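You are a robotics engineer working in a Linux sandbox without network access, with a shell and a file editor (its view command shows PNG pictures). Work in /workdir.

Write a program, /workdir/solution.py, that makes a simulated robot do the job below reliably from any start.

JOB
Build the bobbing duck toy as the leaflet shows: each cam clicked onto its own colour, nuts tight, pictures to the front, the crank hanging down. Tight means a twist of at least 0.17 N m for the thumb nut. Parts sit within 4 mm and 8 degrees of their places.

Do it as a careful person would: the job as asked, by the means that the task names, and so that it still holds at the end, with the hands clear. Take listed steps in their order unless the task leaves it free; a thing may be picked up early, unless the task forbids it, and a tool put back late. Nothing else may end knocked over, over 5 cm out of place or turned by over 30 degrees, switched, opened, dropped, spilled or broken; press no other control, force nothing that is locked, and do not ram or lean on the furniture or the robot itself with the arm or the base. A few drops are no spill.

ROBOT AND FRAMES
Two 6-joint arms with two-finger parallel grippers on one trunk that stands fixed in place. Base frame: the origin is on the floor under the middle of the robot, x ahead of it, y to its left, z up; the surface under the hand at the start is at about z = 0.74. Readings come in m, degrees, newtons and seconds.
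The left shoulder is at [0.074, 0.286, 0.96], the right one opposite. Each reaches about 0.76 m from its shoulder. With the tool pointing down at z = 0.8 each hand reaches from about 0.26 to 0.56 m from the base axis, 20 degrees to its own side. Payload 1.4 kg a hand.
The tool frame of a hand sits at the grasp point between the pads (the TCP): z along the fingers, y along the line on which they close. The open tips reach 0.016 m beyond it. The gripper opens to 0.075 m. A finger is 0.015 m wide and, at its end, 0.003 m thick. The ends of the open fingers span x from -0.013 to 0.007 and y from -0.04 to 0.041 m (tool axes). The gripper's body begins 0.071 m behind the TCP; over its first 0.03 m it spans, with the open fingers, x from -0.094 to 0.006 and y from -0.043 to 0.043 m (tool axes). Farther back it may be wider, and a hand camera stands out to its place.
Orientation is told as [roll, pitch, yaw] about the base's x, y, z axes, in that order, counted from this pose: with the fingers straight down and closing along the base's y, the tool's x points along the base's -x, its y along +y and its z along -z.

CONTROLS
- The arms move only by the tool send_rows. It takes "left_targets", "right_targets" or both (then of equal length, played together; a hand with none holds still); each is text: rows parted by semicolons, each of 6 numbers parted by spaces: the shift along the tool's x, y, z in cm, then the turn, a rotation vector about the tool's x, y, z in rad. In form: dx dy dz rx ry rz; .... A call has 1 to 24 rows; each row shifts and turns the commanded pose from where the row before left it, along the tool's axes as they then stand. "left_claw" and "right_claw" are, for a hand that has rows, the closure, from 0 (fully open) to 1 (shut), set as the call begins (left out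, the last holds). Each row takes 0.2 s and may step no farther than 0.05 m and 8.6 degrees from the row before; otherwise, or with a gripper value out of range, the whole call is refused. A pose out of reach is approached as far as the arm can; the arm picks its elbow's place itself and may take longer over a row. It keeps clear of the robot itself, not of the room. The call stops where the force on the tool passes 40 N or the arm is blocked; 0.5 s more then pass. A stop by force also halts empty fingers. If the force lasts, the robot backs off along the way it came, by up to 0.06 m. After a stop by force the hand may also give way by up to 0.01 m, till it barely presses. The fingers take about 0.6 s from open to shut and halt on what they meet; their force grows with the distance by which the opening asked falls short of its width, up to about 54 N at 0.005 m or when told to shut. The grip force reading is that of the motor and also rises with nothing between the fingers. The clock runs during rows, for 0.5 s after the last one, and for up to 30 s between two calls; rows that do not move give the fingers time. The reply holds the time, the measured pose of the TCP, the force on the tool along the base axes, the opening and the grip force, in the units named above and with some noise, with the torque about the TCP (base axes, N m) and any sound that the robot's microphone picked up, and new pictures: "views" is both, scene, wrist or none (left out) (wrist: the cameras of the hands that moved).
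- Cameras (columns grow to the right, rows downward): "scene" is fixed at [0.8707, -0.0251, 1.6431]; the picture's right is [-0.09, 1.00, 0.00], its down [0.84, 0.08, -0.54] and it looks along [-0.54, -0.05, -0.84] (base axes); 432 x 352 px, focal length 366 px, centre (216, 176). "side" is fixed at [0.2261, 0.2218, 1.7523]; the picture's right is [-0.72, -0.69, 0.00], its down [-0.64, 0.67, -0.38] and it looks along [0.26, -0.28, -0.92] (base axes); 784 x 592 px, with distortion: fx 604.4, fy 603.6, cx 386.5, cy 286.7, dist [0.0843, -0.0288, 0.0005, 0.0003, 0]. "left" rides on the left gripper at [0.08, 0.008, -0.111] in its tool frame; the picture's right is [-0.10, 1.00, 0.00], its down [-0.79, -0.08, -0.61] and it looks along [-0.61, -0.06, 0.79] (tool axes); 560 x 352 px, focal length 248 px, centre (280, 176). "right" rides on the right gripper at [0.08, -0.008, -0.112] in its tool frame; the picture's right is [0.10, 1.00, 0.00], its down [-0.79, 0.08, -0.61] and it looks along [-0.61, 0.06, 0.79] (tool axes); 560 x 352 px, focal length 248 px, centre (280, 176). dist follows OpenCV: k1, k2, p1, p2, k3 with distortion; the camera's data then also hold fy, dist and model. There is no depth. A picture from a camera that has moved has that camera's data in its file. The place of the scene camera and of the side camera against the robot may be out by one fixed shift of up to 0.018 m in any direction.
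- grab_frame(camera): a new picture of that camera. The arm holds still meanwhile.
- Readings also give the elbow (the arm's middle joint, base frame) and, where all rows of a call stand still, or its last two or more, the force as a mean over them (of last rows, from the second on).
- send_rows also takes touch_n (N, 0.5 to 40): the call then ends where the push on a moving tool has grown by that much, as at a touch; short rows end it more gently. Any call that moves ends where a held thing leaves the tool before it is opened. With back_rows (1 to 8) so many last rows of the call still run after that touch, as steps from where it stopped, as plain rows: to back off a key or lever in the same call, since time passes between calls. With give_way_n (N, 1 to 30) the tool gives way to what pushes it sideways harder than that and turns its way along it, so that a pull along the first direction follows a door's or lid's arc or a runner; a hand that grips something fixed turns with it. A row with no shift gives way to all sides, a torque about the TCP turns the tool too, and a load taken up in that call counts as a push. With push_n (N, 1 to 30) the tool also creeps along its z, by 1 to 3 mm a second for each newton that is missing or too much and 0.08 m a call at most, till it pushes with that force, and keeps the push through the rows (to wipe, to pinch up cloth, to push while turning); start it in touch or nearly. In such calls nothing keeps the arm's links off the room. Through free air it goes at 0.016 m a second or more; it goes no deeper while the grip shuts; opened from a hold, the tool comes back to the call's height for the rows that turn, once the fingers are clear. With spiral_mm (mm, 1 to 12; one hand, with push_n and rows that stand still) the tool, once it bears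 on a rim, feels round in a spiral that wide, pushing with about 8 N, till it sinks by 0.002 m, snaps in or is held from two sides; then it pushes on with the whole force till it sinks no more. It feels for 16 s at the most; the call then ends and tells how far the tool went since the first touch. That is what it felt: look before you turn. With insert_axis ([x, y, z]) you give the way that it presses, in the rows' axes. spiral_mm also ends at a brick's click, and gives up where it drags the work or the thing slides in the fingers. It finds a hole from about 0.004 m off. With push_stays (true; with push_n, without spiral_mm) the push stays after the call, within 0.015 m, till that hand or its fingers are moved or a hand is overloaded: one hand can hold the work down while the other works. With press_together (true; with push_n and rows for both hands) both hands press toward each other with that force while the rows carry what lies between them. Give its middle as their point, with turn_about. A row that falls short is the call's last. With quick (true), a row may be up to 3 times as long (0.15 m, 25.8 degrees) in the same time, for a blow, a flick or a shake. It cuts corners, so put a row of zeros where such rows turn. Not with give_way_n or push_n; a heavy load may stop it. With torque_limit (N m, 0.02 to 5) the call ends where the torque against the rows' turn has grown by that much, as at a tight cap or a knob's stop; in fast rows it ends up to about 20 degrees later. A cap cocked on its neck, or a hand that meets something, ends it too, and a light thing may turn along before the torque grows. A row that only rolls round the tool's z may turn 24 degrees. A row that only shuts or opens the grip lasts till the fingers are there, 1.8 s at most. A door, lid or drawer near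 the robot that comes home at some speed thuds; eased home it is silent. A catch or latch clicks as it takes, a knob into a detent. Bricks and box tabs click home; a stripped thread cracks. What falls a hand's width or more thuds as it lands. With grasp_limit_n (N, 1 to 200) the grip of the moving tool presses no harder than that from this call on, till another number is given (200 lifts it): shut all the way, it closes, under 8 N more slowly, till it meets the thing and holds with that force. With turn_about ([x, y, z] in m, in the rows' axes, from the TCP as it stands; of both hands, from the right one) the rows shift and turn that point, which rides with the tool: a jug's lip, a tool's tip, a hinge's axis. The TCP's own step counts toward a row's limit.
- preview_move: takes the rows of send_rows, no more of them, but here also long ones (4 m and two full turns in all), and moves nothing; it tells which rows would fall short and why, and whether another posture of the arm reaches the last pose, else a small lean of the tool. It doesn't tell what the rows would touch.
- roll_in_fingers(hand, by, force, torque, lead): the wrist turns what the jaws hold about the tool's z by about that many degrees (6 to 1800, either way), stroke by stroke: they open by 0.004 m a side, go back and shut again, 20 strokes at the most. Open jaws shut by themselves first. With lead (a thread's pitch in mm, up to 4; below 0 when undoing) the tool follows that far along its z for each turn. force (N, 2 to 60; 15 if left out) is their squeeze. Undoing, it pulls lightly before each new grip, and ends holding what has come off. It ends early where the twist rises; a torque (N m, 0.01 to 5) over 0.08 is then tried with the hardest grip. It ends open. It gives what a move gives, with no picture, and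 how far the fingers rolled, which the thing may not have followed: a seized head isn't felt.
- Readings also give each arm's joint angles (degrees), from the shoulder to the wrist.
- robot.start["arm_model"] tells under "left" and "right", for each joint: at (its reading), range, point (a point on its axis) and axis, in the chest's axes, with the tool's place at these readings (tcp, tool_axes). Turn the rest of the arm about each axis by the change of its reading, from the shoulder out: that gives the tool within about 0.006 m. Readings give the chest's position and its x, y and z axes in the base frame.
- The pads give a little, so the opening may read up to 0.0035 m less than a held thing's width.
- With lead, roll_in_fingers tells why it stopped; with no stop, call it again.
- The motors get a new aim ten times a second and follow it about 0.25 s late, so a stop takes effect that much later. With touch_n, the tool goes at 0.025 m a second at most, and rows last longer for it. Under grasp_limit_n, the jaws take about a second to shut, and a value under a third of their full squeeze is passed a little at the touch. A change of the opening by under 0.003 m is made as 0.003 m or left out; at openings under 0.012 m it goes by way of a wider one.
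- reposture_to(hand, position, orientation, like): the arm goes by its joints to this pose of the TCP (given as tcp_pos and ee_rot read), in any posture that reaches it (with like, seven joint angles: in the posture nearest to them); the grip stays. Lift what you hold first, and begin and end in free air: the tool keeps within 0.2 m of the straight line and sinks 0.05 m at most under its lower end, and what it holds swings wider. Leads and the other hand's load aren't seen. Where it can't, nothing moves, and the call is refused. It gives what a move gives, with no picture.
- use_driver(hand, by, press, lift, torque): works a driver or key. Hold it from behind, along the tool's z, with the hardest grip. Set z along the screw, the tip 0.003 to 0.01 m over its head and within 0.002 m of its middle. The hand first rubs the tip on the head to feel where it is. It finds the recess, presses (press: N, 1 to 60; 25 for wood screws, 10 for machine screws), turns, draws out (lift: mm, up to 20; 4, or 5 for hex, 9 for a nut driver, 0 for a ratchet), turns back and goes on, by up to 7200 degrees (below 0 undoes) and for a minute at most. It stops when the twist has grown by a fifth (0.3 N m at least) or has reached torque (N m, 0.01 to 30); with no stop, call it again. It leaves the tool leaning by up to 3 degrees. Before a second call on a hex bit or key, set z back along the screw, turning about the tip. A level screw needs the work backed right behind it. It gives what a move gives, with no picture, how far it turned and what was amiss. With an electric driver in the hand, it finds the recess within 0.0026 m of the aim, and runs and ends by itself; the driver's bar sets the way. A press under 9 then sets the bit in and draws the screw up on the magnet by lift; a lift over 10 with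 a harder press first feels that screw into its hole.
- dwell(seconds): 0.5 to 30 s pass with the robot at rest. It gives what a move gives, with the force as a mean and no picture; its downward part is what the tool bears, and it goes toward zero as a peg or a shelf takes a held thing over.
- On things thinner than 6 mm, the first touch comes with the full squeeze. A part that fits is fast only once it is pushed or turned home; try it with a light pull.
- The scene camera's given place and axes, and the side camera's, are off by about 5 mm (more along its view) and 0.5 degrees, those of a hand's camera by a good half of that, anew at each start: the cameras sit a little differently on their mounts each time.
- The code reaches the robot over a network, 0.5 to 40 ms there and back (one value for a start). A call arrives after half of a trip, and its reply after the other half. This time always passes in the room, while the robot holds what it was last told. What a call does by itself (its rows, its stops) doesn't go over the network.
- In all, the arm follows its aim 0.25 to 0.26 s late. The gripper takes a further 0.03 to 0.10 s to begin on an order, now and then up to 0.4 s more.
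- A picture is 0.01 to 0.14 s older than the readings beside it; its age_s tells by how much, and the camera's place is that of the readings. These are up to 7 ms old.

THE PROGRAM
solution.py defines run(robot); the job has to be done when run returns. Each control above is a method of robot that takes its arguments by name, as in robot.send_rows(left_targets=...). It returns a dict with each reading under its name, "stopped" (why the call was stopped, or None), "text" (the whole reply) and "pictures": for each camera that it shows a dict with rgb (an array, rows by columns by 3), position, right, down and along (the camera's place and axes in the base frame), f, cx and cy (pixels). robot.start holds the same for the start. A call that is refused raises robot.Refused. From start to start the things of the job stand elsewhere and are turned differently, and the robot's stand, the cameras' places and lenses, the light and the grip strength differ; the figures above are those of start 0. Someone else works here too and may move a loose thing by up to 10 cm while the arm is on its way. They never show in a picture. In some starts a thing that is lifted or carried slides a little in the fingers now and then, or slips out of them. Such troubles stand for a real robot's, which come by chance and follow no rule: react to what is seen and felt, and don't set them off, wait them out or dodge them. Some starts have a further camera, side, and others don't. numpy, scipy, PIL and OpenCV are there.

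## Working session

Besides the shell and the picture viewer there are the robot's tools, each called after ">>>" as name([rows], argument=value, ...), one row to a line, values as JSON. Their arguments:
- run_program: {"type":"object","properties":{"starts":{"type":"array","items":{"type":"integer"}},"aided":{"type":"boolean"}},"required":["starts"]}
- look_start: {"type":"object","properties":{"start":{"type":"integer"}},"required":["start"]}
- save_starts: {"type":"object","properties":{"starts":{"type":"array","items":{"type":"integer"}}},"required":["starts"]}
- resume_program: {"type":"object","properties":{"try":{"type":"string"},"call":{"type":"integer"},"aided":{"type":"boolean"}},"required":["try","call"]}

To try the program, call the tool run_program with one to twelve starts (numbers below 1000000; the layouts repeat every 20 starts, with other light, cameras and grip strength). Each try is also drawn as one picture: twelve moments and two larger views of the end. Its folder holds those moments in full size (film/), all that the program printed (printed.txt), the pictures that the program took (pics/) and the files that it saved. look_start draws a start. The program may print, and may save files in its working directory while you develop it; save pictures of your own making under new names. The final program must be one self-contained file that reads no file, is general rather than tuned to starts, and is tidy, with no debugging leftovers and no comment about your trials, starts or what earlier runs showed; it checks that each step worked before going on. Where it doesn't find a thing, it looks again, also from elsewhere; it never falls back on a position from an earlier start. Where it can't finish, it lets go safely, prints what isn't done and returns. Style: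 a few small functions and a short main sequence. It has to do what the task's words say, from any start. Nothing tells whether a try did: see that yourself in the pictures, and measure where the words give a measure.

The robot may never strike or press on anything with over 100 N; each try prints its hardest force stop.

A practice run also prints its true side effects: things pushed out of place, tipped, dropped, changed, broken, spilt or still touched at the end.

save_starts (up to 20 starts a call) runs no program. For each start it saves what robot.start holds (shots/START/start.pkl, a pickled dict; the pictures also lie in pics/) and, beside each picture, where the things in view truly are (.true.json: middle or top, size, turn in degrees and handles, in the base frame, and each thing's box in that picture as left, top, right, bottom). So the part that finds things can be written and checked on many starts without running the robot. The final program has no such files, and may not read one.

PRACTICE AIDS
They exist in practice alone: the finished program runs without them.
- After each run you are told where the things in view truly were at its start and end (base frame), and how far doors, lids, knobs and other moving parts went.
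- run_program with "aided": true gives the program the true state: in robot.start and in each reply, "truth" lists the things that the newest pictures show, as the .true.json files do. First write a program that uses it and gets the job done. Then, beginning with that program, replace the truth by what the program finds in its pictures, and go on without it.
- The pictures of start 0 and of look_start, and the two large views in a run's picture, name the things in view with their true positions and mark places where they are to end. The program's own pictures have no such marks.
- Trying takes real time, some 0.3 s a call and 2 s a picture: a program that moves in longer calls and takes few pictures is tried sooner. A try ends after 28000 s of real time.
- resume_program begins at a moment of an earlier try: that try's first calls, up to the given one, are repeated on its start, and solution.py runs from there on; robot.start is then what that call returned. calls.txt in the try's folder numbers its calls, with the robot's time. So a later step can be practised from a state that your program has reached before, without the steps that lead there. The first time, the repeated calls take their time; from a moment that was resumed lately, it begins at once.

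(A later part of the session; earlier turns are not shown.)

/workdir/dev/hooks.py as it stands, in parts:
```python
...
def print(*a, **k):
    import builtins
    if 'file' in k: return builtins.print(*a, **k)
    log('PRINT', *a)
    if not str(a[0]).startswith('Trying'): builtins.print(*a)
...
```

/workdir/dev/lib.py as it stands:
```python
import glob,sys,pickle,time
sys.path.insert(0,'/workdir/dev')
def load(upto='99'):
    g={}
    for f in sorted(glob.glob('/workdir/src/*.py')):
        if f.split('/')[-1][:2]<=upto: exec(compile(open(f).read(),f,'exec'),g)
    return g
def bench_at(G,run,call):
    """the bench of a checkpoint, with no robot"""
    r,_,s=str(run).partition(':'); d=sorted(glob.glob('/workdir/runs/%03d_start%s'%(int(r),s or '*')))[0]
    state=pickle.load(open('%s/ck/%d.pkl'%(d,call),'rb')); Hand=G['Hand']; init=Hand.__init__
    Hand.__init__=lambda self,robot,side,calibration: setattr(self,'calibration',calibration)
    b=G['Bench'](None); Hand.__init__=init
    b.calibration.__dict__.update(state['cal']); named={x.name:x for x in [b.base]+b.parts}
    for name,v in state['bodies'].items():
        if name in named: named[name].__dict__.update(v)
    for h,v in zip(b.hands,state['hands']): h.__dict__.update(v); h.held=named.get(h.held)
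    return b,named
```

>>> run_program(starts=[100,101,102,103,104,105,106,107,108,109])

```text
start 100: the program ran to its end; ended at 1540 s after 905 calls; force stops 0; side effects: none; picture: runs/045_start100/film.png
truly, at the start (base frame, m): side cheek middle [0.534, 0.26, 0.792], turned -90.0 degrees; side cheek middle [0.534, 0.16, 0.792], turned -90.0 degrees; crankshaft middle [0.529, -0.061, 0.778], turned -90.0 degrees; pond deck middle [0.274, -0.06, 0.757], turned -90.0 degrees; push rod middle [0.534, -0.27, 0.789], turned -90.0 degrees; rod duck middle [0.374, -0.259, 0.765], turned -90.0 degrees; push rod middle [0.534, -0.33, 0.789], turned -90.0 degrees; rod duck middle [0.368, -0.314, 0.765], turned 160.0 degrees; push rod middle [0.534, -0.39, 0.789], turned -90.0 degrees; rod duck middle [0.374, -0.403, 0.765], turned -90.0 degrees; teal wave crest middle [0.399, 0.23, 0.767], turned -90.0 degrees; blue wave crest middle [0.464, 0.23, 0.772], turned -90.0 degrees; bulrush middle [0.329, 0.275, 0.793], turned -90.0 degrees; bulrush middle [0.329, 0.145, 0.793], turned -90.0 degrees; card frog middle [0.329, 0.21, 0.774], turned -90.0 degrees; red cam middle [0.459, -0.395, 0.765], turned -90.0 degrees
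truly, at the end (base frame, m): side cheek middle [0.412, 0.04, 0.795], turned 180.0 degrees; side cheek middle [0.412, -0.16, 0.795], turned -180.0 degrees; crankshaft middle [0.412, -0.075, 0.792], turned -90.0 degrees; pond deck middle [0.411, -0.06, 0.845], turned -90.0 degrees; push rod middle [0.412, -0.015, 0.866], turned -90.0 degrees; rod duck middle [0.41, -0.104, 0.897], turned -90.0 degrees; push rod middle [0.412, -0.06, 0.858], turned -90.0 degrees; rod duck middle [0.415, -0.014, 0.908], turned -90.0 degrees; push rod middle [0.411, -0.105, 0.855], turned -90.0 degrees; rod duck middle [0.413, -0.059, 0.9], turned -90.0 degrees; teal wave crest middle [0.393, -0.06, 0.856], turned -90.0 degrees; blue wave crest middle [0.43, -0.059, 0.861], turned -90.0 degrees; bulrush middle [0.364, 0.012, 0.796], turned -90.0 degrees; bulrush middle [0.364, -0.132, 0.796], turned -90.0 degrees; card frog middle [0.364, -0.06, 0.777], turned -90.0 degrees; red cam middle [0.412, -0.015, 0.811], turned 90.0 degrees
The toy is built.

start 101: the program ran to its end; ended at 1793 s after 1101 calls; force stops 0; side effects: none; picture: runs/045_start101/film.png
truly, at the start (base frame, m): side cheek middle [0.534, 0.36, 0.792], turned -90.0 degrees; side cheek middle [0.534, 0.26, 0.792], turned -90.0 degrees; crankshaft middle [0.529, 0.04, 0.778], turned -90.0 degrees; pond deck middle [0.274, 0.04, 0.757], turned -90.0 degrees; push rod middle [0.534, -0.17, 0.789], turned -90.0 degrees; rod duck middle [0.368, -0.175, 0.765], turned -112.0 degrees; push rod middle [0.534, -0.23, 0.789], turned -90.0 degrees; rod duck middle [0.391, -0.231, 0.765], turned 156.0 degrees; push rod middle [0.534, -0.29, 0.789], turned -90.0 degrees; rod duck middle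 [0.36, -0.292, 0.765], turned 6.0 degrees; teal wave crest middle [0.399, 0.33, 0.767], turned -90.0 degrees; blue wave crest middle [0.464, 0.33, 0.772], turned -90.0 degrees; bulrush middle [0.329, 0.375, 0.793], turned -90.0 degrees; bulrush middle [0.329, 0.245, 0.793], turned -90.0 degrees; card frog middle [0.329, 0.31, 0.774], turned -90.0 degrees; red cam middle [0.459, -0.295, 0.765], turned -90.0 degrees
truly, at the end (base frame, m): side cheek middle [0.411, 0.14, 0.795], turned 180.0 degrees; side cheek middle [0.41, -0.06, 0.795], turned 180.0 degrees; crankshaft middle [0.411, 0.025, 0.792], turned -90.0 degrees; pond deck middle [0.409, 0.04, 0.845], turned -90.0 degrees; push rod middle [0.409, 0.085, 0.866], turned -90.0 degrees; rod duck middle [0.408, -0.005, 0.897], turned -90.0 degrees; push rod middle [0.409, 0.04, 0.858], turned -90.0 degrees; rod duck middle [0.408, 0.085, 0.908], turned -90.0 degrees; push rod middle [0.409, -0.005, 0.855], turned -90.0 degrees; rod duck middle [0.408, 0.041, 0.9], turned -90.0 degrees; teal wave crest middle [0.39, 0.04, 0.856], turned -90.0 degrees; blue wave crest middle [0.428, 0.04, 0.861], turned -90.0 degrees; bulrush middle [0.363, 0.113, 0.796], turned -90.0 degrees; bulrush middle [0.362, -0.032, 0.796], turned -90.0 degrees; card frog middle [0.362, 0.04, 0.777], turned -90.0 degrees; red cam middle [0.411, 0.086, 0.811], turned -90.0 degrees
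The toy is built.

start 102: the program ran to its end; ended at 2016 s after 1328 calls; force stops 0; side effects: none; picture: runs/045_start102/film.png
truly, at the start (base frame, m): side cheek middle [0.534, 0.31, 0.792], turned -90.0 degrees; side cheek middle [0.534, 0.21, 0.792], turned -90.0 degrees; crankshaft middle [0.529, -0.011, 0.778], turned -90.0 degrees; pond deck middle [0.274, -0.01, 0.757], turned -90.0 degrees; push rod middle [0.534, -0.22, 0.789], turned -90.0 degrees; rod duck middle [0.374, -0.209, 0.765], turned -90.0 degrees; push rod middle [0.534, -0.28, 0.789], turned -90.0 degrees; rod duck middle [0.38, -0.272, 0.765], turned -108.0 degrees; push rod middle [0.534, -0.34, 0.789], turned -90.0 degrees; rod duck middle [0.374, -0.353, 0.765], turned -90.0 degrees; teal wave crest middle [0.399, 0.28, 0.767], turned -90.0 degrees; blue wave crest middle [0.464, 0.28, 0.772], turned -90.0 degrees; bulrush middle [0.329, 0.325, 0.793], turned -90.0 degrees; bulrush middle [0.329, 0.195, 0.793], turned -90.0 degrees; card frog middle [0.329, 0.26, 0.774], turned -90.0 degrees; red cam middle [0.459, -0.345, 0.765], turned -90.0 degrees
truly, at the end (base frame, m): side cheek middle [0.406, 0.09, 0.795], turned -179.0 degrees; side cheek middle [0.41, -0.11, 0.795], turned -179.0 degrees; crankshaft middle [0.408, -0.025, 0.792], turned -89.0 degrees; pond deck middle [0.407, -0.01, 0.845], turned -89.0 degrees; push rod middle [0.405, 0.035, 0.866], turned -89.0 degrees; rod duck middle [0.406, -0.054, 0.897], turned -89.0 degrees; push rod middle [0.406, -0.01, 0.858], turned -89.0 degrees; rod duck middle [0.405, -0.009, 0.9], turned -88.0 degrees; push rod middle [0.407, -0.055, 0.855], turned -89.0 degrees; rod duck middle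 [0.404, 0.036, 0.908], turned -90.0 degrees; teal wave crest middle [0.388, -0.009, 0.856], turned -89.0 degrees; blue wave crest middle [0.426, -0.009, 0.861], turned -89.0 degrees; bulrush middle [0.359, 0.062, 0.796], turned -89.0 degrees; bulrush middle [0.361, -0.082, 0.796], turned -89.0 degrees; card frog middle [0.36, -0.01, 0.777], turned -89.0 degrees; red cam middle [0.408, 0.035, 0.811], turned -89.0 degrees
The toy is built.

start 103: the program ran to its end; ended at 1581 s after 901 calls; force stops 0; side effects: none; picture: runs/045_start103/film.png
truly, at the start (base frame, m): side cheek middle [0.484, 0.41, 0.792], turned -90.0 degrees; side cheek middle [0.484, 0.31, 0.792], turned -90.0 degrees; crankshaft middle [0.479, 0.089, 0.778], turned -90.0 degrees; pond deck middle [0.224, 0.09, 0.757], turned -90.0 degrees; push rod middle [0.484, -0.12, 0.789], turned -90.0 degrees; rod duck middle [0.324, -0.109, 0.765], turned -90.0 degrees; push rod middle [0.484, -0.18, 0.789], turned -90.0 degrees; rod duck middle [0.341, -0.183, 0.765], turned -36.0 degrees; push rod middle [0.484, -0.24, 0.789], turned -90.0 degrees; rod duck middle [0.314, -0.243, 0.765], turned 145.0 degrees; teal wave crest middle [0.349, 0.38, 0.767], turned -90.0 degrees; blue wave crest middle [0.414, 0.38, 0.772], turned -90.0 degrees; bulrush middle [0.279, 0.425, 0.793], turned -90.0 degrees; bulrush middle [0.279, 0.295, 0.793], turned -90.0 degrees; card frog middle [0.279, 0.36, 0.774], turned -90.0 degrees; red cam middle [0.409, -0.245, 0.765], turned -90.0 degrees
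truly, at the end (base frame, m): side cheek middle [0.363, 0.192, 0.795], turned 0.0 degrees; side cheek middle [0.362, -0.008, 0.795], turned 180.0 degrees; crankshaft middle [0.362, 0.076, 0.792], turned -90.0 degrees; pond deck middle [0.363, 0.093, 0.845], turned -90.0 degrees; push rod middle [0.364, 0.138, 0.866], turned -90.0 degrees; rod duck middle [0.364, 0.093, 0.9], turned -91.0 degrees; push rod middle [0.363, 0.092, 0.858], turned -90.0 degrees; rod duck middle [0.365, 0.139, 0.908], turned -90.0 degrees; push rod middle [0.363, 0.048, 0.855], turned 0.0 degrees; rod duck middle [0.365, 0.049, 0.897], turned -90.0 degrees; teal wave crest middle [0.344, 0.093, 0.856], turned -90.0 degrees; blue wave crest middle [0.382, 0.093, 0.861], turned -90.0 degrees; bulrush middle [0.315, 0.165, 0.796], turned -90.0 degrees; bulrush middle [0.314, 0.02, 0.796], turned -91.0 degrees; card frog middle [0.314, 0.092, 0.777], turned -90.0 degrees; red cam middle [0.363, 0.137, 0.811], turned -91.0 degrees
The toy is built.

start 104: the program ran to its end; ended at 1586 s after 926 calls; force stops 0; side effects: none; picture: runs/045_start104/film.png
truly, at the start (base frame, m): side cheek middle [0.484, 0.26, 0.792], turned -90.0 degrees; side cheek middle [0.484, 0.16, 0.792], turned -90.0 degrees; crankshaft middle [0.479, -0.061, 0.778], turned -90.0 degrees; pond deck middle [0.224, -0.06, 0.757], turned -90.0 degrees; push rod middle [0.484, -0.27, 0.789], turned -90.0 degrees; rod duck middle [0.324, -0.259, 0.765], turned -90.0 degrees; push rod middle [0.484, -0.33, 0.789], turned -90.0 degrees; rod duck middle [0.304, -0.331, 0.765], turned -90.0 degrees; push rod middle [0.484, -0.39, 0.789], turned -90.0 degrees; rod duck middle [0.324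, -0.403, 0.765], turned -90.0 degrees; teal wave crest middle [0.349, 0.23, 0.767], turned -90.0 degrees; blue wave crest middle [0.414, 0.23, 0.772], turned -90.0 degrees; bulrush middle [0.279, 0.275, 0.793], turned -90.0 degrees; bulrush middle [0.279, 0.145, 0.793], turned -90.0 degrees; card frog middle [0.279, 0.21, 0.774], turned -90.0 degrees; red cam middle [0.409, -0.395, 0.765], turned -90.0 degrees
truly, at the end (base frame, m): side cheek middle [0.359, 0.042, 0.795], turned -179.0 degrees; side cheek middle [0.362, -0.158, 0.795], turned -179.0 degrees; crankshaft middle [0.361, -0.074, 0.792], turned -89.0 degrees; pond deck middle [0.36, -0.058, 0.845], turned -89.0 degrees; push rod middle [0.36, -0.013, 0.866], turned 1.0 degrees; rod duck middle [0.362, -0.101, 0.897], turned -89.0 degrees; push rod middle [0.36, -0.058, 0.858], turned -89.0 degrees; rod duck middle [0.362, -0.011, 0.908], turned -89.0 degrees; push rod middle [0.361, -0.102, 0.855], turned 1.0 degrees; rod duck middle [0.361, -0.057, 0.9], turned -89.0 degrees; teal wave crest middle [0.341, -0.058, 0.856], turned -89.0 degrees; blue wave crest middle [0.379, -0.057, 0.861], turned -89.0 degrees; bulrush middle [0.311, 0.013, 0.796], turned -90.0 degrees; bulrush middle [0.313, -0.13, 0.796], turned -89.0 degrees; card frog middle [0.312, -0.058, 0.777], turned -90.0 degrees; red cam middle [0.36, -0.014, 0.811], turned 91.0 degrees
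The toy is built.

start 105: the program ran to its end; ended at 1644 s after 826 calls; force stops 0; side effects: none; picture: runs/045_start105/film.png
truly, at the start (base frame, m): side cheek middle [0.484, 0.26, 0.792], turned -90.0 degrees; side cheek middle [0.484, 0.16, 0.792], turned -90.0 degrees; crankshaft middle [0.479, -0.061, 0.778], turned -90.0 degrees; pond deck middle [0.224, -0.06, 0.757], turned -90.0 degrees; push rod middle [0.484, -0.27, 0.789], turned -90.0 degrees; rod duck middle [0.324, -0.259, 0.765], turned -90.0 degrees; push rod middle [0.484, -0.33, 0.789], turned -90.0 degrees; rod duck middle [0.313, -0.318, 0.765], turned 20.0 degrees; push rod middle [0.484, -0.39, 0.789], turned -90.0 degrees; rod duck middle [0.324, -0.403, 0.765], turned -90.0 degrees; teal wave crest middle [0.349, 0.23, 0.767], turned -90.0 degrees; blue wave crest middle [0.414, 0.23, 0.772], turned -90.0 degrees; bulrush middle [0.279, 0.275, 0.793], turned -90.0 degrees; bulrush middle [0.279, 0.145, 0.793], turned -90.0 degrees; card frog middle [0.279, 0.21, 0.774], turned -90.0 degrees; red cam middle [0.409, -0.395, 0.765], turned -90.0 degrees
truly, at the end (base frame, m): side cheek middle [0.357, 0.041, 0.795], turned -180.0 degrees; side cheek middle [0.359, -0.159, 0.795], turned -179.0 degrees; crankshaft middle [0.358, -0.074, 0.792], turned -89.0 degrees; pond deck middle [0.358, -0.059, 0.845], turned -90.0 degrees; push rod middle [0.359, -0.014, 0.866], turned 0.0 degrees; rod duck middle [0.356, -0.058, 0.9], turned -89.0 degrees; push rod middle [0.357, -0.059, 0.858], turned -180.0 degrees; rod duck middle [0.313, -0.381, 0.762], turned 90.0 degrees; push rod middle [0.359, -0.105, 0.855], turned 1.0 degrees; rod duck middle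 [0.36, -0.013, 0.908], turned -89.0 degrees; teal wave crest middle [0.339, -0.059, 0.856], turned -89.0 degrees; blue wave crest middle [0.377, -0.059, 0.861], turned -90.0 degrees; bulrush middle [0.279, 0.275, 0.793], turned -90.0 degrees; bulrush middle [0.279, 0.145, 0.793], turned -90.0 degrees; card frog middle [0.279, 0.21, 0.774], turned -90.0 degrees; red cam middle [0.358, -0.014, 0.811], turned 91.0 degrees
Not done: blue cam's duck, right bulrush, left bulrush, card frog, the hanging crank

start 106: the program ran to its end; ended at 1614 s after 963 calls; force stops 0; side effects: none; picture: runs/045_start106/film.png
truly, at the start (base frame, m): side cheek middle [0.534, 0.26, 0.792], turned -90.0 degrees; side cheek middle [0.534, 0.16, 0.792], turned -90.0 degrees; crankshaft middle [0.529, -0.061, 0.778], turned -90.0 degrees; pond deck middle [0.274, -0.06, 0.757], turned -90.0 degrees; push rod middle [0.534, -0.27, 0.789], turned -90.0 degrees; rod duck middle [0.374, -0.259, 0.765], turned -90.0 degrees; push rod middle [0.534, -0.33, 0.789], turned -90.0 degrees; rod duck middle [0.354, -0.331, 0.765], turned -90.0 degrees; push rod middle [0.534, -0.39, 0.789], turned -90.0 degrees; rod duck middle [0.374, -0.403, 0.765], turned -90.0 degrees; teal wave crest middle [0.399, 0.23, 0.767], turned -90.0 degrees; blue wave crest middle [0.464, 0.23, 0.772], turned -90.0 degrees; bulrush middle [0.329, 0.275, 0.793], turned -90.0 degrees; bulrush middle [0.329, 0.145, 0.793], turned -90.0 degrees; card frog middle [0.329, 0.21, 0.774], turned -90.0 degrees; red cam middle [0.459, -0.395, 0.765], turned -90.0 degrees
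truly, at the end (base frame, m): side cheek middle [0.411, 0.041, 0.795], turned -180.0 degrees; side cheek middle [0.412, -0.159, 0.795], turned -180.0 degrees; crankshaft middle [0.411, -0.075, 0.792], turned -90.0 degrees; pond deck middle [0.41, -0.059, 0.845], turned -90.0 degrees; push rod middle [0.409, -0.015, 0.866], turned 0.0 degrees; rod duck middle [0.41, -0.103, 0.897], turned -90.0 degrees; push rod middle [0.41, -0.06, 0.858], turned 0.0 degrees; rod duck middle [0.409, -0.013, 0.908], turned -90.0 degrees; push rod middle [0.41, -0.104, 0.855], turned 0.0 degrees; rod duck middle [0.409, -0.059, 0.9], turned -89.0 degrees; teal wave crest middle [0.391, -0.059, 0.856], turned -90.0 degrees; blue wave crest middle [0.429, -0.059, 0.861], turned -89.0 degrees; bulrush middle [0.363, 0.012, 0.796], turned -90.0 degrees; bulrush middle [0.363, -0.132, 0.796], turned -90.0 degrees; card frog middle [0.363, -0.06, 0.777], turned -90.0 degrees; red cam middle [0.411, -0.014, 0.811], turned 90.0 degrees
The toy is built.

start 107: the program ran to its end; ended at 446 s after 226 calls; force stops 0; side effects: none; picture: runs/045_start107/film.png
truly, at the start (base frame, m): side cheek middle [0.484, 0.21, 0.792], turned -90.0 degrees; side cheek middle [0.484, 0.11, 0.792], turned -90.0 degrees; crankshaft middle [0.479, -0.11, 0.778], turned -90.0 degrees; pond deck middle [0.224, -0.11, 0.757], turned -90.0 degrees; push rod middle [0.484, -0.32, 0.789], turned -90.0 degrees; rod duck middle [0.309, -0.3, 0.765], turned -67.0 degrees; push rod middle [0.484, -0.38, 0.789], turned -90.0 degrees; rod duck middle [0.332, -0.368, 0.765], turned -89.0 degrees; push rod middle [0.484, -0.44, 0.789], turned -90.0 degrees; rod duck middle [0.324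, -0.453, 0.765], turned -90.0 degrees; teal wave crest middle [0.349, 0.18, 0.767], turned -90.0 degrees; blue wave crest middle [0.414, 0.18, 0.772], turned -90.0 degrees; bulrush middle [0.279, 0.225, 0.793], turned -90.0 degrees; bulrush middle [0.279, 0.095, 0.793], turned -90.0 degrees; card frog middle [0.279, 0.16, 0.774], turned -90.0 degrees; red cam middle [0.409, -0.445, 0.765], turned -90.0 degrees
truly, at the end (base frame, m): side cheek middle [0.36, -0.01, 0.795], turned -180.0 degrees; side cheek middle [0.36, -0.21, 0.795], turned 0.0 degrees; crankshaft middle [0.36, -0.127, 0.792], turned -90.0 degrees; pond deck middle [0.202, -0.11, 0.757], turned -89.0 degrees; push rod middle [0.484, -0.32, 0.789], turned -90.0 degrees; rod duck middle [0.309, -0.3, 0.765], turned -67.0 degrees; push rod middle [0.484, -0.38, 0.789], turned -90.0 degrees; rod duck middle [0.332, -0.368, 0.765], turned -89.0 degrees; push rod middle [0.484, -0.44, 0.789], turned -90.0 degrees; rod duck middle [0.324, -0.453, 0.765], turned -90.0 degrees; teal wave crest middle [0.349, 0.18, 0.767], turned -90.0 degrees; blue wave crest middle [0.414, 0.18, 0.772], turned -90.0 degrees; bulrush middle [0.279, 0.225, 0.793], turned -90.0 degrees; bulrush middle [0.279, 0.095, 0.793], turned -90.0 degrees; card frog middle [0.279, 0.16, 0.774], turned -90.0 degrees; red cam middle [0.36, -0.066, 0.811], turned 90.0 degrees
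Not done: pond deck, left nut, right nut, teal wave, navy wave, red cam's rod, green cam's rod, blue cam's rod, red cam's duck, green cam's duck, blue cam's duck, right bulrush, left bulrush, card frog, the hanging crank

start 108: the program ran to its end; ended at 1556 s after 898 calls; force stops 0; side effects: none; picture: runs/045_start108/film.png
truly, at the start (base frame, m): side cheek middle [0.534, 0.26, 0.792], turned -90.0 degrees; side cheek middle [0.534, 0.16, 0.792], turned -90.0 degrees; crankshaft middle [0.529, -0.06, 0.778], turned -90.0 degrees; pond deck middle [0.274, -0.06, 0.757], turned -90.0 degrees; push rod middle [0.534, -0.27, 0.789], turned -90.0 degrees; rod duck middle [0.374, -0.259, 0.765], turned -90.0 degrees; push rod middle [0.534, -0.33, 0.789], turned -90.0 degrees; rod duck middle [0.354, -0.331, 0.765], turned -90.0 degrees; push rod middle [0.534, -0.39, 0.789], turned -90.0 degrees; rod duck middle [0.374, -0.403, 0.765], turned -90.0 degrees; teal wave crest middle [0.399, 0.23, 0.767], turned -90.0 degrees; blue wave crest middle [0.464, 0.23, 0.772], turned -90.0 degrees; bulrush middle [0.329, 0.275, 0.793], turned -90.0 degrees; bulrush middle [0.329, 0.145, 0.793], turned -90.0 degrees; card frog middle [0.329, 0.21, 0.774], turned -90.0 degrees; red cam middle [0.459, -0.395, 0.765], turned -90.0 degrees
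truly, at the end (base frame, m): side cheek middle [0.411, 0.042, 0.795], turned -180.0 degrees; side cheek middle [0.412, -0.158, 0.795], turned -180.0 degrees; crankshaft middle [0.412, -0.074, 0.792], turned -90.0 degrees; pond deck middle [0.41, -0.058, 0.845], turned -90.0 degrees; push rod middle [0.411, -0.013, 0.866], turned 0.0 degrees; rod duck middle [0.41, -0.102, 0.897], turned -90.0 degrees; push rod middle [0.41, -0.058, 0.858], turned 0.0 degrees; rod duck middle [0.414, -0.012, 0.908], turned -90.0 degrees; push rod middle [0.41, -0.103, 0.855], turned 0.0 degrees; rod duck middle [0.409, -0.057, 0.9], turned -90.0 degrees; teal wave crest middle [0.391, -0.057, 0.856], turned -90.0 degrees; blue wave crest middle [0.429, -0.057, 0.861], turned -90.0 degrees; bulrush middle [0.363, 0.014, 0.796], turned -90.0 degrees; bulrush middle [0.363, -0.131, 0.796], turned -90.0 degrees; card frog middle [0.363, -0.058, 0.777], turned -90.0 degrees; red cam middle [0.412, -0.014, 0.811], turned -90.0 degrees
The toy is built.

start 109: the program ran to its end; ended at 1544 s after 897 calls; force stops 0; side effects: none; picture: runs/045_start109/film.png
truly, at the start (base frame, m): side cheek middle [0.484, 0.31, 0.792], turned -90.0 degrees; side cheek middle [0.484, 0.21, 0.792], turned -90.0 degrees; crankshaft middle [0.479, -0.01, 0.778], turned -90.0 degrees; pond deck middle [0.224, -0.01, 0.757], turned -90.0 degrees; push rod middle [0.484, -0.22, 0.789], turned -90.0 degrees; rod duck middle [0.324, -0.209, 0.765], turned -90.0 degrees; push rod middle [0.484, -0.28, 0.789], turned -90.0 degrees; rod duck middle [0.304, -0.281, 0.765], turned -90.0 degrees; push rod middle [0.484, -0.34, 0.789], turned -90.0 degrees; rod duck middle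 [0.324, -0.353, 0.765], turned -90.0 degrees; teal wave crest middle [0.349, 0.28, 0.767], turned -90.0 degrees; blue wave crest middle [0.414, 0.28, 0.772], turned -90.0 degrees; bulrush middle [0.279, 0.325, 0.793], turned -90.0 degrees; bulrush middle [0.279, 0.195, 0.793], turned -90.0 degrees; card frog middle [0.279, 0.26, 0.774], turned -90.0 degrees; red cam middle [0.409, -0.345, 0.765], turned -90.0 degrees
truly, at the end (base frame, m): side cheek middle [0.36, 0.091, 0.795], turned -180.0 degrees; side cheek middle [0.36, -0.109, 0.795], turned -180.0 degrees; crankshaft middle [0.36, -0.024, 0.792], turned -90.0 degrees; pond deck middle [0.36, -0.008, 0.845], turned -90.0 degrees; push rod middle [0.362, 0.037, 0.866], turned 0.0 degrees; rod duck middle [0.362, -0.008, 0.9], turned -90.0 degrees; push rod middle [0.361, -0.009, 0.858], turned 0.0 degrees; rod duck middle [0.362, -0.052, 0.897], turned -90.0 degrees; push rod middle [0.361, -0.053, 0.855], turned 0.0 degrees; rod duck middle [0.364, 0.038, 0.908], turned -90.0 degrees; teal wave crest middle [0.341, -0.008, 0.856], turned -90.0 degrees; blue wave crest middle [0.379, -0.008, 0.861], turned -90.0 degrees; bulrush middle [0.313, 0.063, 0.796], turned -90.0 degrees; bulrush middle [0.313, -0.081, 0.796], turned -90.0 degrees; card frog middle [0.313, -0.009, 0.777], turned -90.0 degrees; red cam middle [0.36, 0.037, 0.811], turned 91.0 degrees
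The toy is built.
```

```bash
cd /workdir; python3 dev/sm.py 45
```

```text
== 045_start100 rchee1 lchee1 cshaf1 bcam2 gcam1 rcam1 pdeck1 lnut1 
  [252] !the left hand did not get to its grip p0 rnut1 twave1 nwave1 rrod1 grod2 brod1 rduck1 gduck1 bduck1 rbulr1 lbulr1 cfrog1 
  t=1540 END real 1898 cpu 125
== 045_start101 rchee4 lchee1 cshaf1 bcam2 gcam4 rcam1 pdeck1 lnut1 rnut1 
  [569] !the right hand did not get to its grip p0 twave1 nwave1 rrod1 grod1 brod1 rduck4 
  [803] NOT HOME green cam's duck (-142.5 -62.0 -134.8 | -3.3 -0.9 29.9) p1 gduck2 bduck4 rbulr2 lbulr2 cfrog6 
  t=1793 END real 2196 cpu 157
== 045_start102 rchee1 lchee1 cshaf1 bcam1 gcam3 rcam3 
  [217] !the pond deck has slid in the fingers p0 pdeck1 lnut1 <stop@401> 
  [402] !the right nut slipped out of the fingers p0 rnut1 twave7 
  [661] !the left hand did not get to its grip p0 nwave3 rrod1 grod1 brod1 rduck1 gduck1 bduck2 rbulr12 lbulr7 cfrog3 
  t=2016 END real 2443 cpu 169
== 045_start103 rchee1 lchee1 cshaf1 
  [112] NOT HOME blue cam (-87.0 -219.2 -33.9 | 0.0 -0.0 -150.1) p0 bcam2 gcam2 rcam2 pdeck2 lnut3 rnut1 twave1 nwave1 rrod1 grod1 brod1 rduck1 gduck1 
  [779] !the blue cam's duck lies otherwise than it seemed to p0 bduck2 rbulr1 lbulr1 cfrog1 
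  t=1581 END real 2006 cpu 178
== 045_start104 rchee2 lchee1 cshaf1 
  [117] NOT HOME blue cam (-88.6 -302.2 -33.9 | 0.0 -0.0 179.9) p0 bcam1 gcam2 rcam3 pdeck1 lnut1 
  [414] !the right nut is not where it was p0 rnut2 twave1 nwave1 rrod1 grod1 brod1 rduck1 gduck1 bduck1 rbulr1 lbulr1 cfrog5 
  t=1586 END real 1987 cpu 158
== 045_start105 rchee1 lchee1 cshaf1 bcam1 gcam1 rcam1 pdeck1 lnut1 rnut1 twave1 nwave1 rrod1 
  [585] !the right hand did not get to its grip p0 grod1 brod1 rduck1 gduck1 
  [695] !the blue cam's duck lies otherwise than it seemed to p0 
  [721] NOT HOME blue cam's duck (-46.9 -305.6 -101.0 | -141.7 -0.9 0.6) p1 
  [733] !the blue cam's duck has slid in the fingers p0 
  [749] NOT HOME blue cam's duck (-49.2 -312.9 -121.3 | -68.4 1.1 -1.3) p1 
  [752] !the blue cam's duck lies otherwise than it seemed to p0 
  [772] NOT HOME blue cam's duck (-48.2 -286.3 -102.4 | -144.8 2.8 1.0) p1 
  [787] !the blue cam's duck has slid in the fingers p0 
  [799] NOT HOME blue cam's duck (-47.6 -301.3 -131.1 | -3.6 -0.0 1.6) p1 
  [803] !the blue cam's duck lies otherwise than it seemed to p0 
  [825] NOT HOME blue cam's duck (-48.1 -289.4 -103.9 | -145.1 1.3 -0.1) p1 
  t=1644 END real 2543 cpu 687
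== 045_start106 rchee1 lchee1 cshaf1 bcam11 gcam3 rcam4 pdeck1 lnut1 rnut1 twave1 nwave1 rrod1 grod1 brod1 rduck1 gduck1 bduck1 rbulr2 lbulr1 cfrog1 
  t=1614 END real 1981 cpu 144
== 045_start107 rchee1 lchee1 cshaf1 bcam1 gcam2 rcam2 
  [196] !the pond deck was missed p0 
  [224] ERROR Traceback (most recent call last): p0 
  [224] !no way was found to carry the pond deck p0 + + + + + + + 
  t=446 END real 565 cpu 98
== 045_start108 rchee1 lchee2 cshaf1 bcam1 
  [142] NOT HOME green cam (-88.7 -343.7 -49.5 | 89.9 -0.3 -0.4) p0 
  [163] NOT HOME green cam (40.1 -255.9 -42.2 | 0.1 -0.0 62.1) p0 gcam2 rcam1 pdeck1 lnut1 rnut1 twave1 nwave1 rrod1 grod1 brod1 rduck1 gduck1 bduck1 rbulr1 lbulr2 cfrog4 
  t=1556 END real 1944 cpu 169
== 045_start109 rchee3 lchee2 
  [116] !the crank shaft has slid in the fingers p1 cshaf1 bcam1 gcam2 rcam1 pdeck1 lnut1 rnut1 twave1 nwave1 rrod3 grod1 brod1 rduck1 gduck2 bduck1 rbulr1 lbulr1 cfrog1 
  t=1544 END real 1959 cpu 126
```

```bash
cd /workdir; cat dev/lg.sh; cat dev/dv.py | head -40; bash dev/lg.sh 45 107 180 226 | cut -c1-220 | head -90
```

```text
#!/bin/bash
# lg.sh RUN START FROM TO [exclude-regex]
awk -F'[][ ]' -v a=$3 -v b=$4 '$2>=a && $2<=b' /workdir/runs/$(printf %03d $1)_start$2/log.txt | grep -v "${5:-CHECKPOINT\|PRINT}" | sed 's/-0\.0\b/0/g; s/\b0\.0\b/0/g; s/  */ /g' | cut -c1-${W:-150}
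"""dv.py RUN:START:CALL:PART ... : crop round a part in the last look up to that call"""
from lk import *
def look_at(run,call):
    fs=sorted(glob.glob(rdir(run)+'/look/*.pkl')); best=None
    for l in open(rdir(run)+'/log.txt'):
        if ' LOOK ' in l and int(l[1:].split()[0])<=call: best=int(l.split(' LOOK ')[1].split()[0])
    return rd(run,best)
if __name__=='__main__':
    ims=[]
    for a in sys.argv[1:]:
        r,s,c,nm=a.split(':'); d=look_at(r+':'+s,int(c)); ph,B=world(d)
        if nm in B: u,v=ph.project(apply(B[nm].pose,B[nm].middle))
        else: u,v=ph.project(np.array(eval(nm),float))
        h=70; u=int(np.clip(u,h,560-h)); v=int(np.clip(v,h,352-h)); im=show(ph,B,(u-h,v-h,u+h,v+h),2.2,[nm]); cv2.putText(im,'%s:%s n%d'%(s,c,d['n']),(3,14),0,.45,(255,255,255),1); ims.append(im)
    cv2.imwrite('/workdir/tmp/a.png',grid(ims,4))
[180 330] SOUND ['heard: snap']
[180 330] press 19 () (0.9 -0.1 -1.3 | -0.1 -0.2 0.2) -> (0.8 -0.1 -2.5 | -0.1 -0.1 0.1) [0.7, 0.7, 19.4]
[184 336] LOOK 35 r (0.3 0.1 -0.3 | 0 -0.1 0) 1.00/352 0.99/132 0.98/208 
[184 336] fit crank shaft ok 0.88/84 (0.2 0.1 0 | 0 2.1 0.1) s1
[184 336] turn -0.3
[184 336] fit crank shaft ok 0.90/81 (0 0 0 | 0 0.4 0.1) s0
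[184 336] fit red cam ok 0.90/47 (0 -0.1 -0.1 | 0.1 -0.1 0.1) s0
[184 336] DONE red cam (0.6 -1.0 0 | 0 0.1 0.1)
[184 336] hang_crank 
[186 341] LOOK 36 r (0.9 -0.2 0.2 | -0.1 -0.2 0) 0.94/504 0.96/136 0.99/175 
[186 341] fit crank shaft ok 0.92/54 (0 -0.3 0 | 0 -0.4 0) s0
[186 341] turn -0.9
[186 341] fit crank shaft ok 0.90/56 (0 -0.1 0 | 0 0.3 0) s0
[186 341] hang_crank -> angle -0.7 base (-0.3 -0.9 0.7 | 0 0 0.1)
[186 341] take pond deck right w59 lean 9 leeway 28
[189 348] LOOK 37 r (-0.5 1.2 0.3 | 0.3 0.1 0.2) 0.94/200 0.90/31 1.00/268 base(0 0.7 0 | 0 0 0) 
[189 348] fit pond deck ok 0.91/399 (-0.3 0.1 0.1 | 0 0.2 0) s1
[192 351] LOOK 38 r (-0.3 0.1 0 | 0 0 0.1) 0.92/178 1.00/6 0.98/271 
[192 351] fit pond deck ok 0.86/421 (0 0 0 | -0.1 0.1 0) s1
[196 356] TROUBLE the pond deck was missed
[198 362] LOOK 39 r (0.5 -1.6 -0.5 | 0.1 0.5 -0.2) 0.84/998 0.94/356 1.00/281 
[198 362] search pond deck none least 0.65 0.5s
[200 366] LOOK 40 r (-0.3 -0.2 0.1 | -0.1 -0.1 0) 0.80/572 0.85/143 0.99/291 
[200 366] search pond deck none least 0.65 4.7s
[202 378] LOOK 41 r (0.5 -0.1 0.3 | 0.2 -0.1 0) 0.76/581 0.93/41 0.99/336 
[202 378] search pond deck none least 0.65 6.0s
[204 389] LOOK 42 r (1.1 0.5 -0.4 | -0.3 0.2 -0.1) 0.87/754 0.89/115 1.00/220 base(0 -0.7 0 | 0 0 -0.1) 
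[204 389] search pond deck none least 0.65 1.0s
[206 393] LOOK 43 r (-0.3 0.3 0.4 | 0 0.1 0) 0.97/644 0.97/117 0.98/218 
[206 393] search pond deck none least 0.65 0.3s
[208 397] LOOK 44 r (0.4 -0.4 -0.3 | 0 0 0) 0.83/948 0.86/138 0.99/310 
[208 397] search pond deck none least 0.65 0.6s
[210 401] LOOK 45 r (0.7 0.5 -0.2 | -0.1 0 0) 0.94/740 0.85/91 0.99/163 
[210 401] search pond deck (-141.6 -0.3 0 | 0.2 -0.3 -1.2) least 0.65 1.4s
[210 401] take pond deck right w59 lean 9 leeway 28
[213 411] LOOK 46 r (0.5 0.4 0.6 | 0.1 -0.2 0.1) 0.89/209 0.94/49 0.99/245 
[213 411] fit pond deck NO 0.25/463 (0 0 0 | 0 0 0) s0
[213 411] fit pond deck ok 0.97/443 (-16.0 -0.1 0.4 | -0.4 0.4 1.8) s3
[215 414] SHORT ["right hand out of reach, approached as far as the arm can: row 2 (row 2: the arm would meet the robot's body; short by 0.008 m and 0
[217 416] LOOK 47 r (0.2 0.2 0.2 | 0 -0.1 0) 0.91/193 1.00/15 0.98/268 
[217 416] fit pond deck ok 0.91/475 (-0.2 0 0 | 0 0.1 0.1) s0
[218 417] SHORT ["right hand out of reach, approached as far as the arm can: row 2 (row 2: the arm would meet the robot's body; short by 0.005 m and 0
[220 419] SHORT ["right hand out of reach, approached as far as the arm can: row 1 (row 1: the arm would meet the robot's body; short by 0.027 m and 1
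[222 420] SHORT ["right hand out of reach, approached as far as the arm can: row 1 (row 1: the arm would meet the robot's body; short by 0.029 m and 1
[224 421] SHORT ["right hand out of reach, approached as far as the arm can: row 1 (row 1: the arm would meet the robot's body; short by 0.031 m and 1
[224 421] ERROR Traceback (most recent call last):
[224 421] TROUBLE no way was found to carry the pond deck
[224 421] TROUBLE no way was found to carry the pond deck
[224 421] TROUBLE no way was found to carry the pond deck
[224 421] TROUBLE no way was found to carry the pond deck
[224 421] TROUBLE no way was found to carry the pond deck
[224 421] TROUBLE no way was found to carry the pond deck
[224 421] TROUBLE no way was found to carry the pond deck
[224 421] TROUBLE no way was found to carry the pond deck
[225 446] END real 565 cpu 98
```

```bash
cd /workdir; bash dev/lg.sh 45 105 0 14 | grep -i 'search.*duck' | cut -c1-200; bash dev/lg.sh 45 105 686 775 | cut -c1-200
```

```text
[10 23] search red cam's duck (-35.6 -345.0 1.0 | -0.1 -0.1 -0.3) least 0.65 4.2s
[10 23] search green cam's duck (-35.5 -201.6 1.0 | 0.2 0 1.9) least 0.65 3.4s
[10 23] search blue cam's duck none least 0.65 2.8s
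[12 41] search blue cam's duck (-47.9 -259.2 0 | 0 0 -70.3) least 0.65 1.0s
[687 1211] press 4 ((0, 0, 0),) (1.3 0.6 0.4 | 0 0 -0.1) -> (1.1 0.2 0.3 | -0.1 0 -0.1) [-0.2, -0.4, 2.8]
[687 1211] slide_in -> True (1.1 0.2 0.3 | -0.1 0 -0.1)
[692 1217] LOOK 113 r (-0.2 0 -0.2 | 0 0 0) 1.00/474 0.98/124 1.00/69 
[692 1217] fit green cam's duck ok 0.80/83 (-0.9 0.3 0.1 | -0.4 -1.4 0.5) s1
[692 1217] DONE green cam's duck (-0.9 0 0 | 0 -0.1 0)
[692 1217] take blue cam's duck right w17 lean 0 leeway 27
[695 1224] LOOK 114 r (1.8 0.2 -0.2 | 0.1 -0.2 0.1) 0.99/905 0.84/68 1.00/213 
[695 1224] fit blue cam's duck NO 0.50/77 (0 0 0 | 0 0 0) s0
[695 1224] fit blue cam's duck ok 0.60/73 (1.6 0.7 -2.2 | 0.6 -1.1 -1.1) s1
[695 1224] search blue cam's duck (-49.7 -259.6 27.3 | 95.0 134.3 27.4) least 0.70 1.0s
[695 1224] TROUBLE the blue cam's duck lies otherwise than it seemed to
[695 1224] take blue cam's duck right w17 lean 18 leeway 31
[698 1258] LOOK 115 r (-0.1 0.1 -0.3 | -0.1 0.1 0) 1.00/789 0.99/81 1.00/230 
[698 1258] fit blue cam's duck ok 0.77/59 (0.7 0.2 0 | 0 0 -0.2) s1
[698 1258] fit blue cam's duck NO 0.85/61 (0 0 0 | 0 0 0) s0
[698 1258] search blue cam's duck none least 0.95 1.0s
[700 1262] LOOK 116 r (0.3 0.1 0.4 | 0 0 0) 0.99/820 1.00/74 1.00/204 
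[700 1262] fit blue cam's duck ok 0.87/72 (0.3 0.3 0 | 0 0 1.0) s0
[702 1265] LOOK 117 r (0.2 0.1 0.3 | 0 0 -0.1) 0.98/842 0.94/71 1.00/188 
[702 1265] fit blue cam's duck ok 0.80/71 (1.4 0.6 0 | 0 0 0) s1
[702 1265] search blue cam's duck none least 0.90 1.0s
[708 1272] take -> width 16.2/16.2 grasp off (0.2 0 0.3 | 0 0.2 0)
[708 1272] put blue cam's duck -> mat (-45.0 -351.0 32.5 | -141.7 0 0)
[711 1281] LOOK 118 r (0.4 -0.2 -0.7 | -0.2 -0.3 0.1) 1.00/883 1.00/157 
[711 1281] fit blue cam's duck ok 0.61/57 (0 -0.4 -0.1 | -0.5 0 0) s1
[713 1283] LOOK 119 r (0.1 0.1 -0.3 | 0 -0.1 0) 1.00/907 0.99/155 
[713 1283] fit blue cam's duck ok 0.63/57 (0 -0.4 0 | -0.4 0 0) s1
[715 1285] slide_in [0. 0.] from (0.3 -1.2 -1.9 | -0.1 -0.1 -0.1)
[717 1287] press 4 ((0, 0, 0),) (-0.4 0.1 1.6 | 0.2 -0.2 0.1) -> (-0.7 4.1 3.8 | -0.6 -0.2 -0.2) [0.4, 0.6, 4.0]
[717 1287] slide_in -> True (-0.7 4.1 3.8 | -0.6 -0.2 -0.2)
[721 1292] LOOK 120 r (-0.1 0 0.2 | 0 0 -0.1) 1.00/878 1.00/156 
[721 1292] fit blue cam's duck ok 0.73/66 (-0.1 1.3 0 | 0.1 0 1.1) s1
[721 1292] fit blue cam's duck NO 0.68/67 (0 0 0 | 0 0 0) s0
[721 1292] NOT HOME blue cam's duck (-46.9 -305.6 -101.0 | -141.7 -0.9 0.6)
[721 1292] take blue cam's duck right w17 lean 42 leeway 30
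[724 1329] LOOK 121 r (-2.2 -0.7 -0.2 | 0.1 0.6 -0.1) 1.00/511 0.84/43 
[724 1329] fit blue cam's duck NO 0.55/68 (0 0 0 | 0 0 0) s0
[724 1329] fit blue cam's duck ok 0.85/68 (-0.1 5.1 -3.1 | -0.9 -0.7 0.2) s3
[724 1329] search blue cam's duck none least 0.95 1.4s
[727 1334] LOOK 122 r (0 -0.8 0.5 | 0.3 0 -0.1) 0.99/681 0.84/44 
[727 1334] fit blue cam's duck ok 0.76/66 (-0.1 -0.7 0 | 0 0 -0.2) s0
[727 1334] fit blue cam's duck NO 0.81/64 (0 0 0 | 0 0 0) s0
[727 1334] search blue cam's duck none least 0.91 0.6s
[731 1340] take -> width 16.2/16.2 grasp off (0.4 0 -0.2 | 0 0.1 0)
[731 1340] put blue cam's duck -> mat (-45.0 -359.6 12.2 | -68.3 0 0)
[733 1346] LOOK 123 r (0.8 0.8 -2.5 | -0.4 0.3 0.3) 1.00/793 1.00/117 
[733 1346] fit blue cam's duck NO 0.34/56 (0 0 0 | 0 0 0) s0
[733 1346] fit blue cam's duck ok 0.66/51 (0.2 -6.6 0.4 | -1.9 -0.3 0.3) s2
[733 1346] TROUBLE the blue cam's duck has slid in the fingers
[733 1346] put blue cam's duck -> mat (-45.0 -359.6 12.2 | -68.3 0 0)
[735 1378] LOOK 124 r (0 0.1 -0.1 | -0.1 0 0) 1.00/833 1.00/139 
[735 1378] fit blue cam's duck ok 0.66/51 (0.1 -0.1 0 | 0 0 0) s0
[737 1380] LOOK 125 r (0.6 0.1 0.1 | -0.1 -0.1 0) 1.00/836 0.99/108 
[737 1380] fit blue cam's duck ok 0.66/51 (0.1 0 0 | -0.1 0 0) s0
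[743 1385] slide_in [0. 0.] from (-1.6 -3.7 3.1 | 0.6 0.2 0.4)
[745 1387] press 2 () (-1.8 -3.4 3.7 | 0.9 0.3 0.4) -> (-2.1 -3.6 4.5 | 0.9 0.4 0.2) [1.4, -3.1, 3.5]
[745 1387] slide_in -> True (-2.1 -3.6 4.5 | 0.9 0.4 0.2)
[749 1392] LOOK 126 r (-0.7 0 -0.1 | 0 0.1 0) 1.00/828 1.00/145 
[749 1392] fit blue cam's duck ok 0.68/63 (-0.7 -1.9 0 | -0.1 0 -0.5) s1
[749 1392] fit blue cam's duck NO 0.68/63 (0 0 0 | 0 0 0) s0
[749 1392] NOT HOME blue cam's duck (-49.2 -312.9 -121.3 | -68.4 1.1 -1.3)
[749 1392] take blue cam's duck right w17 lean 43 leeway 28
[752 1400] LOOK 127 r (-1.8 -0.2 -0.1 | 0.2 0.4 -0.1) 1.00/493 0.89/28 
[752 1400] fit blue cam's duck NO 0.55/99 (0 0 0 | 0 0 0) s0
[752 1400] fit blue cam's duck ok 0.62/96 (0.7 2.0 0 | 6.5 -1.3 1.4) s2
[752 1400] search blue cam's duck (-47.0 -337.9 27.3 | 156.9 -1.7 -0.2) least 0.72 1.1s
[752 1400] TROUBLE the blue cam's duck lies otherwise than it seemed to
[752 1400] take blue cam's duck right w17 lean 28 leeway 30
[755 1434] LOOK 128 r (0 0.5 0 | 0.1 0 0) 1.00/587 0.90/50 
[755 1434] fit blue cam's duck ok 0.86/69 (0 0.1 0 | 0 0 0.2) s0
[757 1436] LOOK 129 r (0.2 -0.2 0.2 | 0.1 0 0) 1.00/720 0.94/35 
[757 1436] fit blue cam's duck ok 0.80/78 (0 -0.4 0 | 0 0 0.1) s0
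[757 1436] search blue cam's duck none least 0.90 1.3s
[761 1443] take -> width 15.9/15.9 grasp off (0.6 0 -0.3 | 0 0.3 0)
[761 1443] put blue cam's duck -> mat (-45.0 -351.0 32.5 | -141.7 0 0)
[763 1448] LOOK 130 r (1.0 0.2 -2.0 | -0.4 0.1 0.3) 1.00/828 1.00/142 
[763 1448] fit blue cam's duck ok 0.69/50 (-0.1 0 0.4 | 0 0 0.1) s1
[765 1450] LOOK 131 r (0.1 -0.1 0.2 | -0.1 0 0) 1.00/828 0.99/113 
[765 1450] fit blue cam's duck ok 0.71/50 (-0.1 0 0.3 | 0 0 0.1) s1
[766 1451] slide_in [0. 0.] from (-0.3 -1.3 -1.8 | -0.2 -0.2 0.2)
[768 1453] press 4 ((0, 0, 0),) (-0.5 -0.2 -0.1 | -0.1 -0.2 0.2) -> (-1.3 -0.4 -0.1 | 0.2 -0.4 0.2) [-1.7, 1.7, 6.2]
[768 1453] slide_in -> True (-1.3 -0.4 -0.1 | 0.2 -0.4 0.2)
[772 1458] LOOK 132 r (-0.1 0.3 0.2 | 0.1 0 0) 0.99/822 1.00/146 
[772 1458] fit blue cam's duck NO 0.38/47 (0 0 0 | 0 0 0) s0
[772 1458] fit blue cam's duck ok 0.71/58 (-0.6 18.1 -1.4 | -3.0 1.2 -1.3) s4
[772 1458] NOT HOME blue cam's duck (-48.2 -286.3 -102.4 | -144.8 2.8 1.0)
[772 1458] take blue cam's duck right w17 lean 40 leeway 24
[775 1495] LOOK 133 r (-2.2 -1.1 0 | 0.2 0.4 -0.3) 0.99/559 0.80/51 
[775 1495] fit blue cam's duck NO 0.51/70 (0 0 0 | 0 0 0) s0
[775 1495] fit blue cam's duck ok 0.90/57 (0.4 9.0 -2.1 | -11.6 -1.4 1.0) s4
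```

```bash
cd /workdir; cat dev/lk.py; grep -A14 'ERROR' runs/045_start107/log.txt | cut -c1-200 | head -24; python3 - <<'E'
import pickle,numpy as np
np.set_printoptions(precision=2,suppress=True,linewidth=200)
R=pickle.load(open('/workdir/runs/045_start107/sends.pkl','rb'))
for r in R:
    if 189<=r['call']<=198 or 213<=r['call']<=226: print(r['call'],r['side'],'w%.1f'%r['width'],'g',r['grip'],r['force'],r['tool'][:3,3],r['options'])
E
cd dev; python3 dv.py "45:105:695:blue cam's duck" "45:105:698:blue cam's duck" "45:105:702:blue cam's duck" "45:105:721:blue cam's duck"
```

```text
"""lk.py RUN N [x0 y0 x1 y1 scale] : zoom of a look with the fitted model's edge points"""
from lib import *; from view import *; import glob
G=load(); globals().update(G)
np.set_printoptions(precision=2,suppress=True,linewidth=200)
def rdir(run):
    r,_,s=str(run).partition(':'); return sorted(glob.glob('/workdir/runs/%03d_start%s'%(int(r),s or '*')))[0]
def rd(run,n): return pickle.load(open(rdir(run)+'/look/%03d.pkl'%n,'rb'))
def world(d,key='after'):
    base=Body('base',base_shape()); B={p.name:p for p in kit_parts(base)}
    B['mat']=Body('mat',Shape().box(np.mean(MAT_X),0,np.ptp(MAT_X),np.ptp(MAT_Y),-3,0,'mat')); B['racks']=Body('racks',racks_shape()); B['base']=base
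    for k,b in B.items(): b.pose=d[key].get(k)
    B={k:b for k,b in B.items() if b.pose is not None}
    ph=Photo(dict(rgb=d['rgb'],f=d.get('f',248.),cx=280,cy=176),d['camera_after' if key=='after' else 'camera']); tool=ph.pose@inverse(d['mount'])
    B['palm']=Body('palm',PALM,tool)
    for s,sh in FINGERS.items(): B['finger %d'%s]=Body('finger %d'%s,sh,tool@pose(s*d['width']/2*Y))
    return ph,B
def show(ph,B,box,s,names=None,gamma=1,dots=True):
    im=zoom(ph.rgb,*box,s,0,gamma)
    if dots:
        D=Drawing(ph,list(B.values()))
        for k,b in B.items():
            if names and k not in names or k in('mat','palm'): continue
            e=Edges(D,b,3,2.5)
            if len(e.points):
                for p,ok in zip(e.pixels,e.found()): cv2.circle(im,tuple(int(v) for v in np.round(((p+.5-box[:2])*s-.5)*8)),8,(255,0,255) if ok else (0,0,255),-1,cv2.LINE_AA,3)
    return im
def box_of(ph,body,pad=12):
    p=ph.project(apply(body.pose,body.shape.corners)); lo=np.maximum(p.min(0)-pad,0); hi=np.minimum(p.max(0)+pad,(560,352)); return tuple(int(v) for v in (*lo,*hi))
if __name__=='__main__':
    ims=[]
    for a in sys.argv[2].split(','):
        d=rd(sys.argv[1],int(a)); ph,B=world(d)
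        if len(sys.argv)>5: box=tuple(map(int,sys.argv[3:7])); s=float(sys.argv[7])
        else: box=box_of(ph,B[sys.argv[3] if len(sys.argv)>3 else d['subjects'][0][0]],16); s=min(500/(box[2]-box[0]),500/(box[3]-box[1]))
        ims+=[show(ph,B,box,s)] if ',' in sys.argv[2] else [show(ph,B,box,s,dots=False),show(ph,B,box,s)]
    cv2.imwrite('/workdir/tmp/a.png',grid(ims,min(len(ims),3)))
[224 421] ERROR Traceback (most recent call last):
  File "solution.py", line 2306, in carry
    try: _carry(bench, p)
         ~~~~~~^^^^^^^^^^
  File "solution.py", line 2119, in carry
    take(bench, part, plan)
    ~~~~^^^^^^^^^^^^^^^^^^^
  File "solution.py", line 2287, in g
    r = f(*a, **k)
  File "solution.py", line 1785, in take
    grip(bench, part, plan)
    ~~~~^^^^^^^^^^^^^^^^^^^
  File "solution.py", line 1775, in grip
    close_in(hand, part.pose @ plan.grasp)
    ~~~~~~~~^^^^^^^^^^^^^^^^^^^^^^^^^^^^^^
189 right w65.5 g 0.0 [-0.1, 1.7, 0.4] [-131.78    1.79   52.42] {'views': 'wrist'}
190 right w65.5 g 0.0 [0.5, 0.9, 0.0] [-133.8     0.14   52.25] {}
191 right w65.5 g 0.0 [0.4, 0.7, -0.6] [-133.05    0.51   31.19] {}
192 right w65.5 g 0.1 [-0.3, -0.3, 2.1] [-133.1     0.47   31.19] {'views': 'wrist'}
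193 right w65.5 g 0.0 [-1.0, -1.2, 2.0] [-131.95    1.67   26.32] {}
194 right w65.5 g 0.1 [-0.7, -1.9, -0.5] [-132.84    0.66   27.02] {}
195 right w0.0 g 41.5 [0.3, 0.1, 3.2] [-128.56    4.     31.1 ] {'right_claw': 1.0}
196 right w65.9 g 0.1 [-0.7, -0.9, -1.1] [-129.18    2.72   30.71] {'right_claw': 0.12117177097203724}
197 right w65.9 g 0.0 [1.0, 0.9, 0.1] [-98.21  -0.17 132.26] {}
198 right w65.9 g 0.0 [0.2, 0.1, 0.2] [-98.09  -0.19 132.26] {'views': 'wrist'}
213 right w65.9 g 0.1 [-0.3, -0.2, 0.2] [-118.76    0.34   44.27] {'views': 'wrist'}
214 right w65.9 g 0.0 [1.7, 1.9, -1.5] [-136.89   -1.38   42.17] {}
216 right w65.9 g 0.1 [-0.5, -1.1, -0.8] [-137.65   -2.04   41.08] {}
217 right w65.9 g 0.1 [-1.8, -1.1, 0.7] [-137.61   -1.95   41.17] {'views': 'wrist'}
219 right w65.9 g 0.1 [0.0, -1.4, 0.6] [-137.29   -1.23   41.35] {}
221 right w65.9 g 0.0 [-0.7, 0.1, 0.0] [-137.17   -1.03   41.24] {}
223 right w65.9 g 0.0 [0.5, 0.7, 0.4] [-137.02   -0.82   41.12] {}
225 right w65.9 g 0.0 [2.9, -0.4, 1.4] [ -56.67 -305.5   236.77] {}
```

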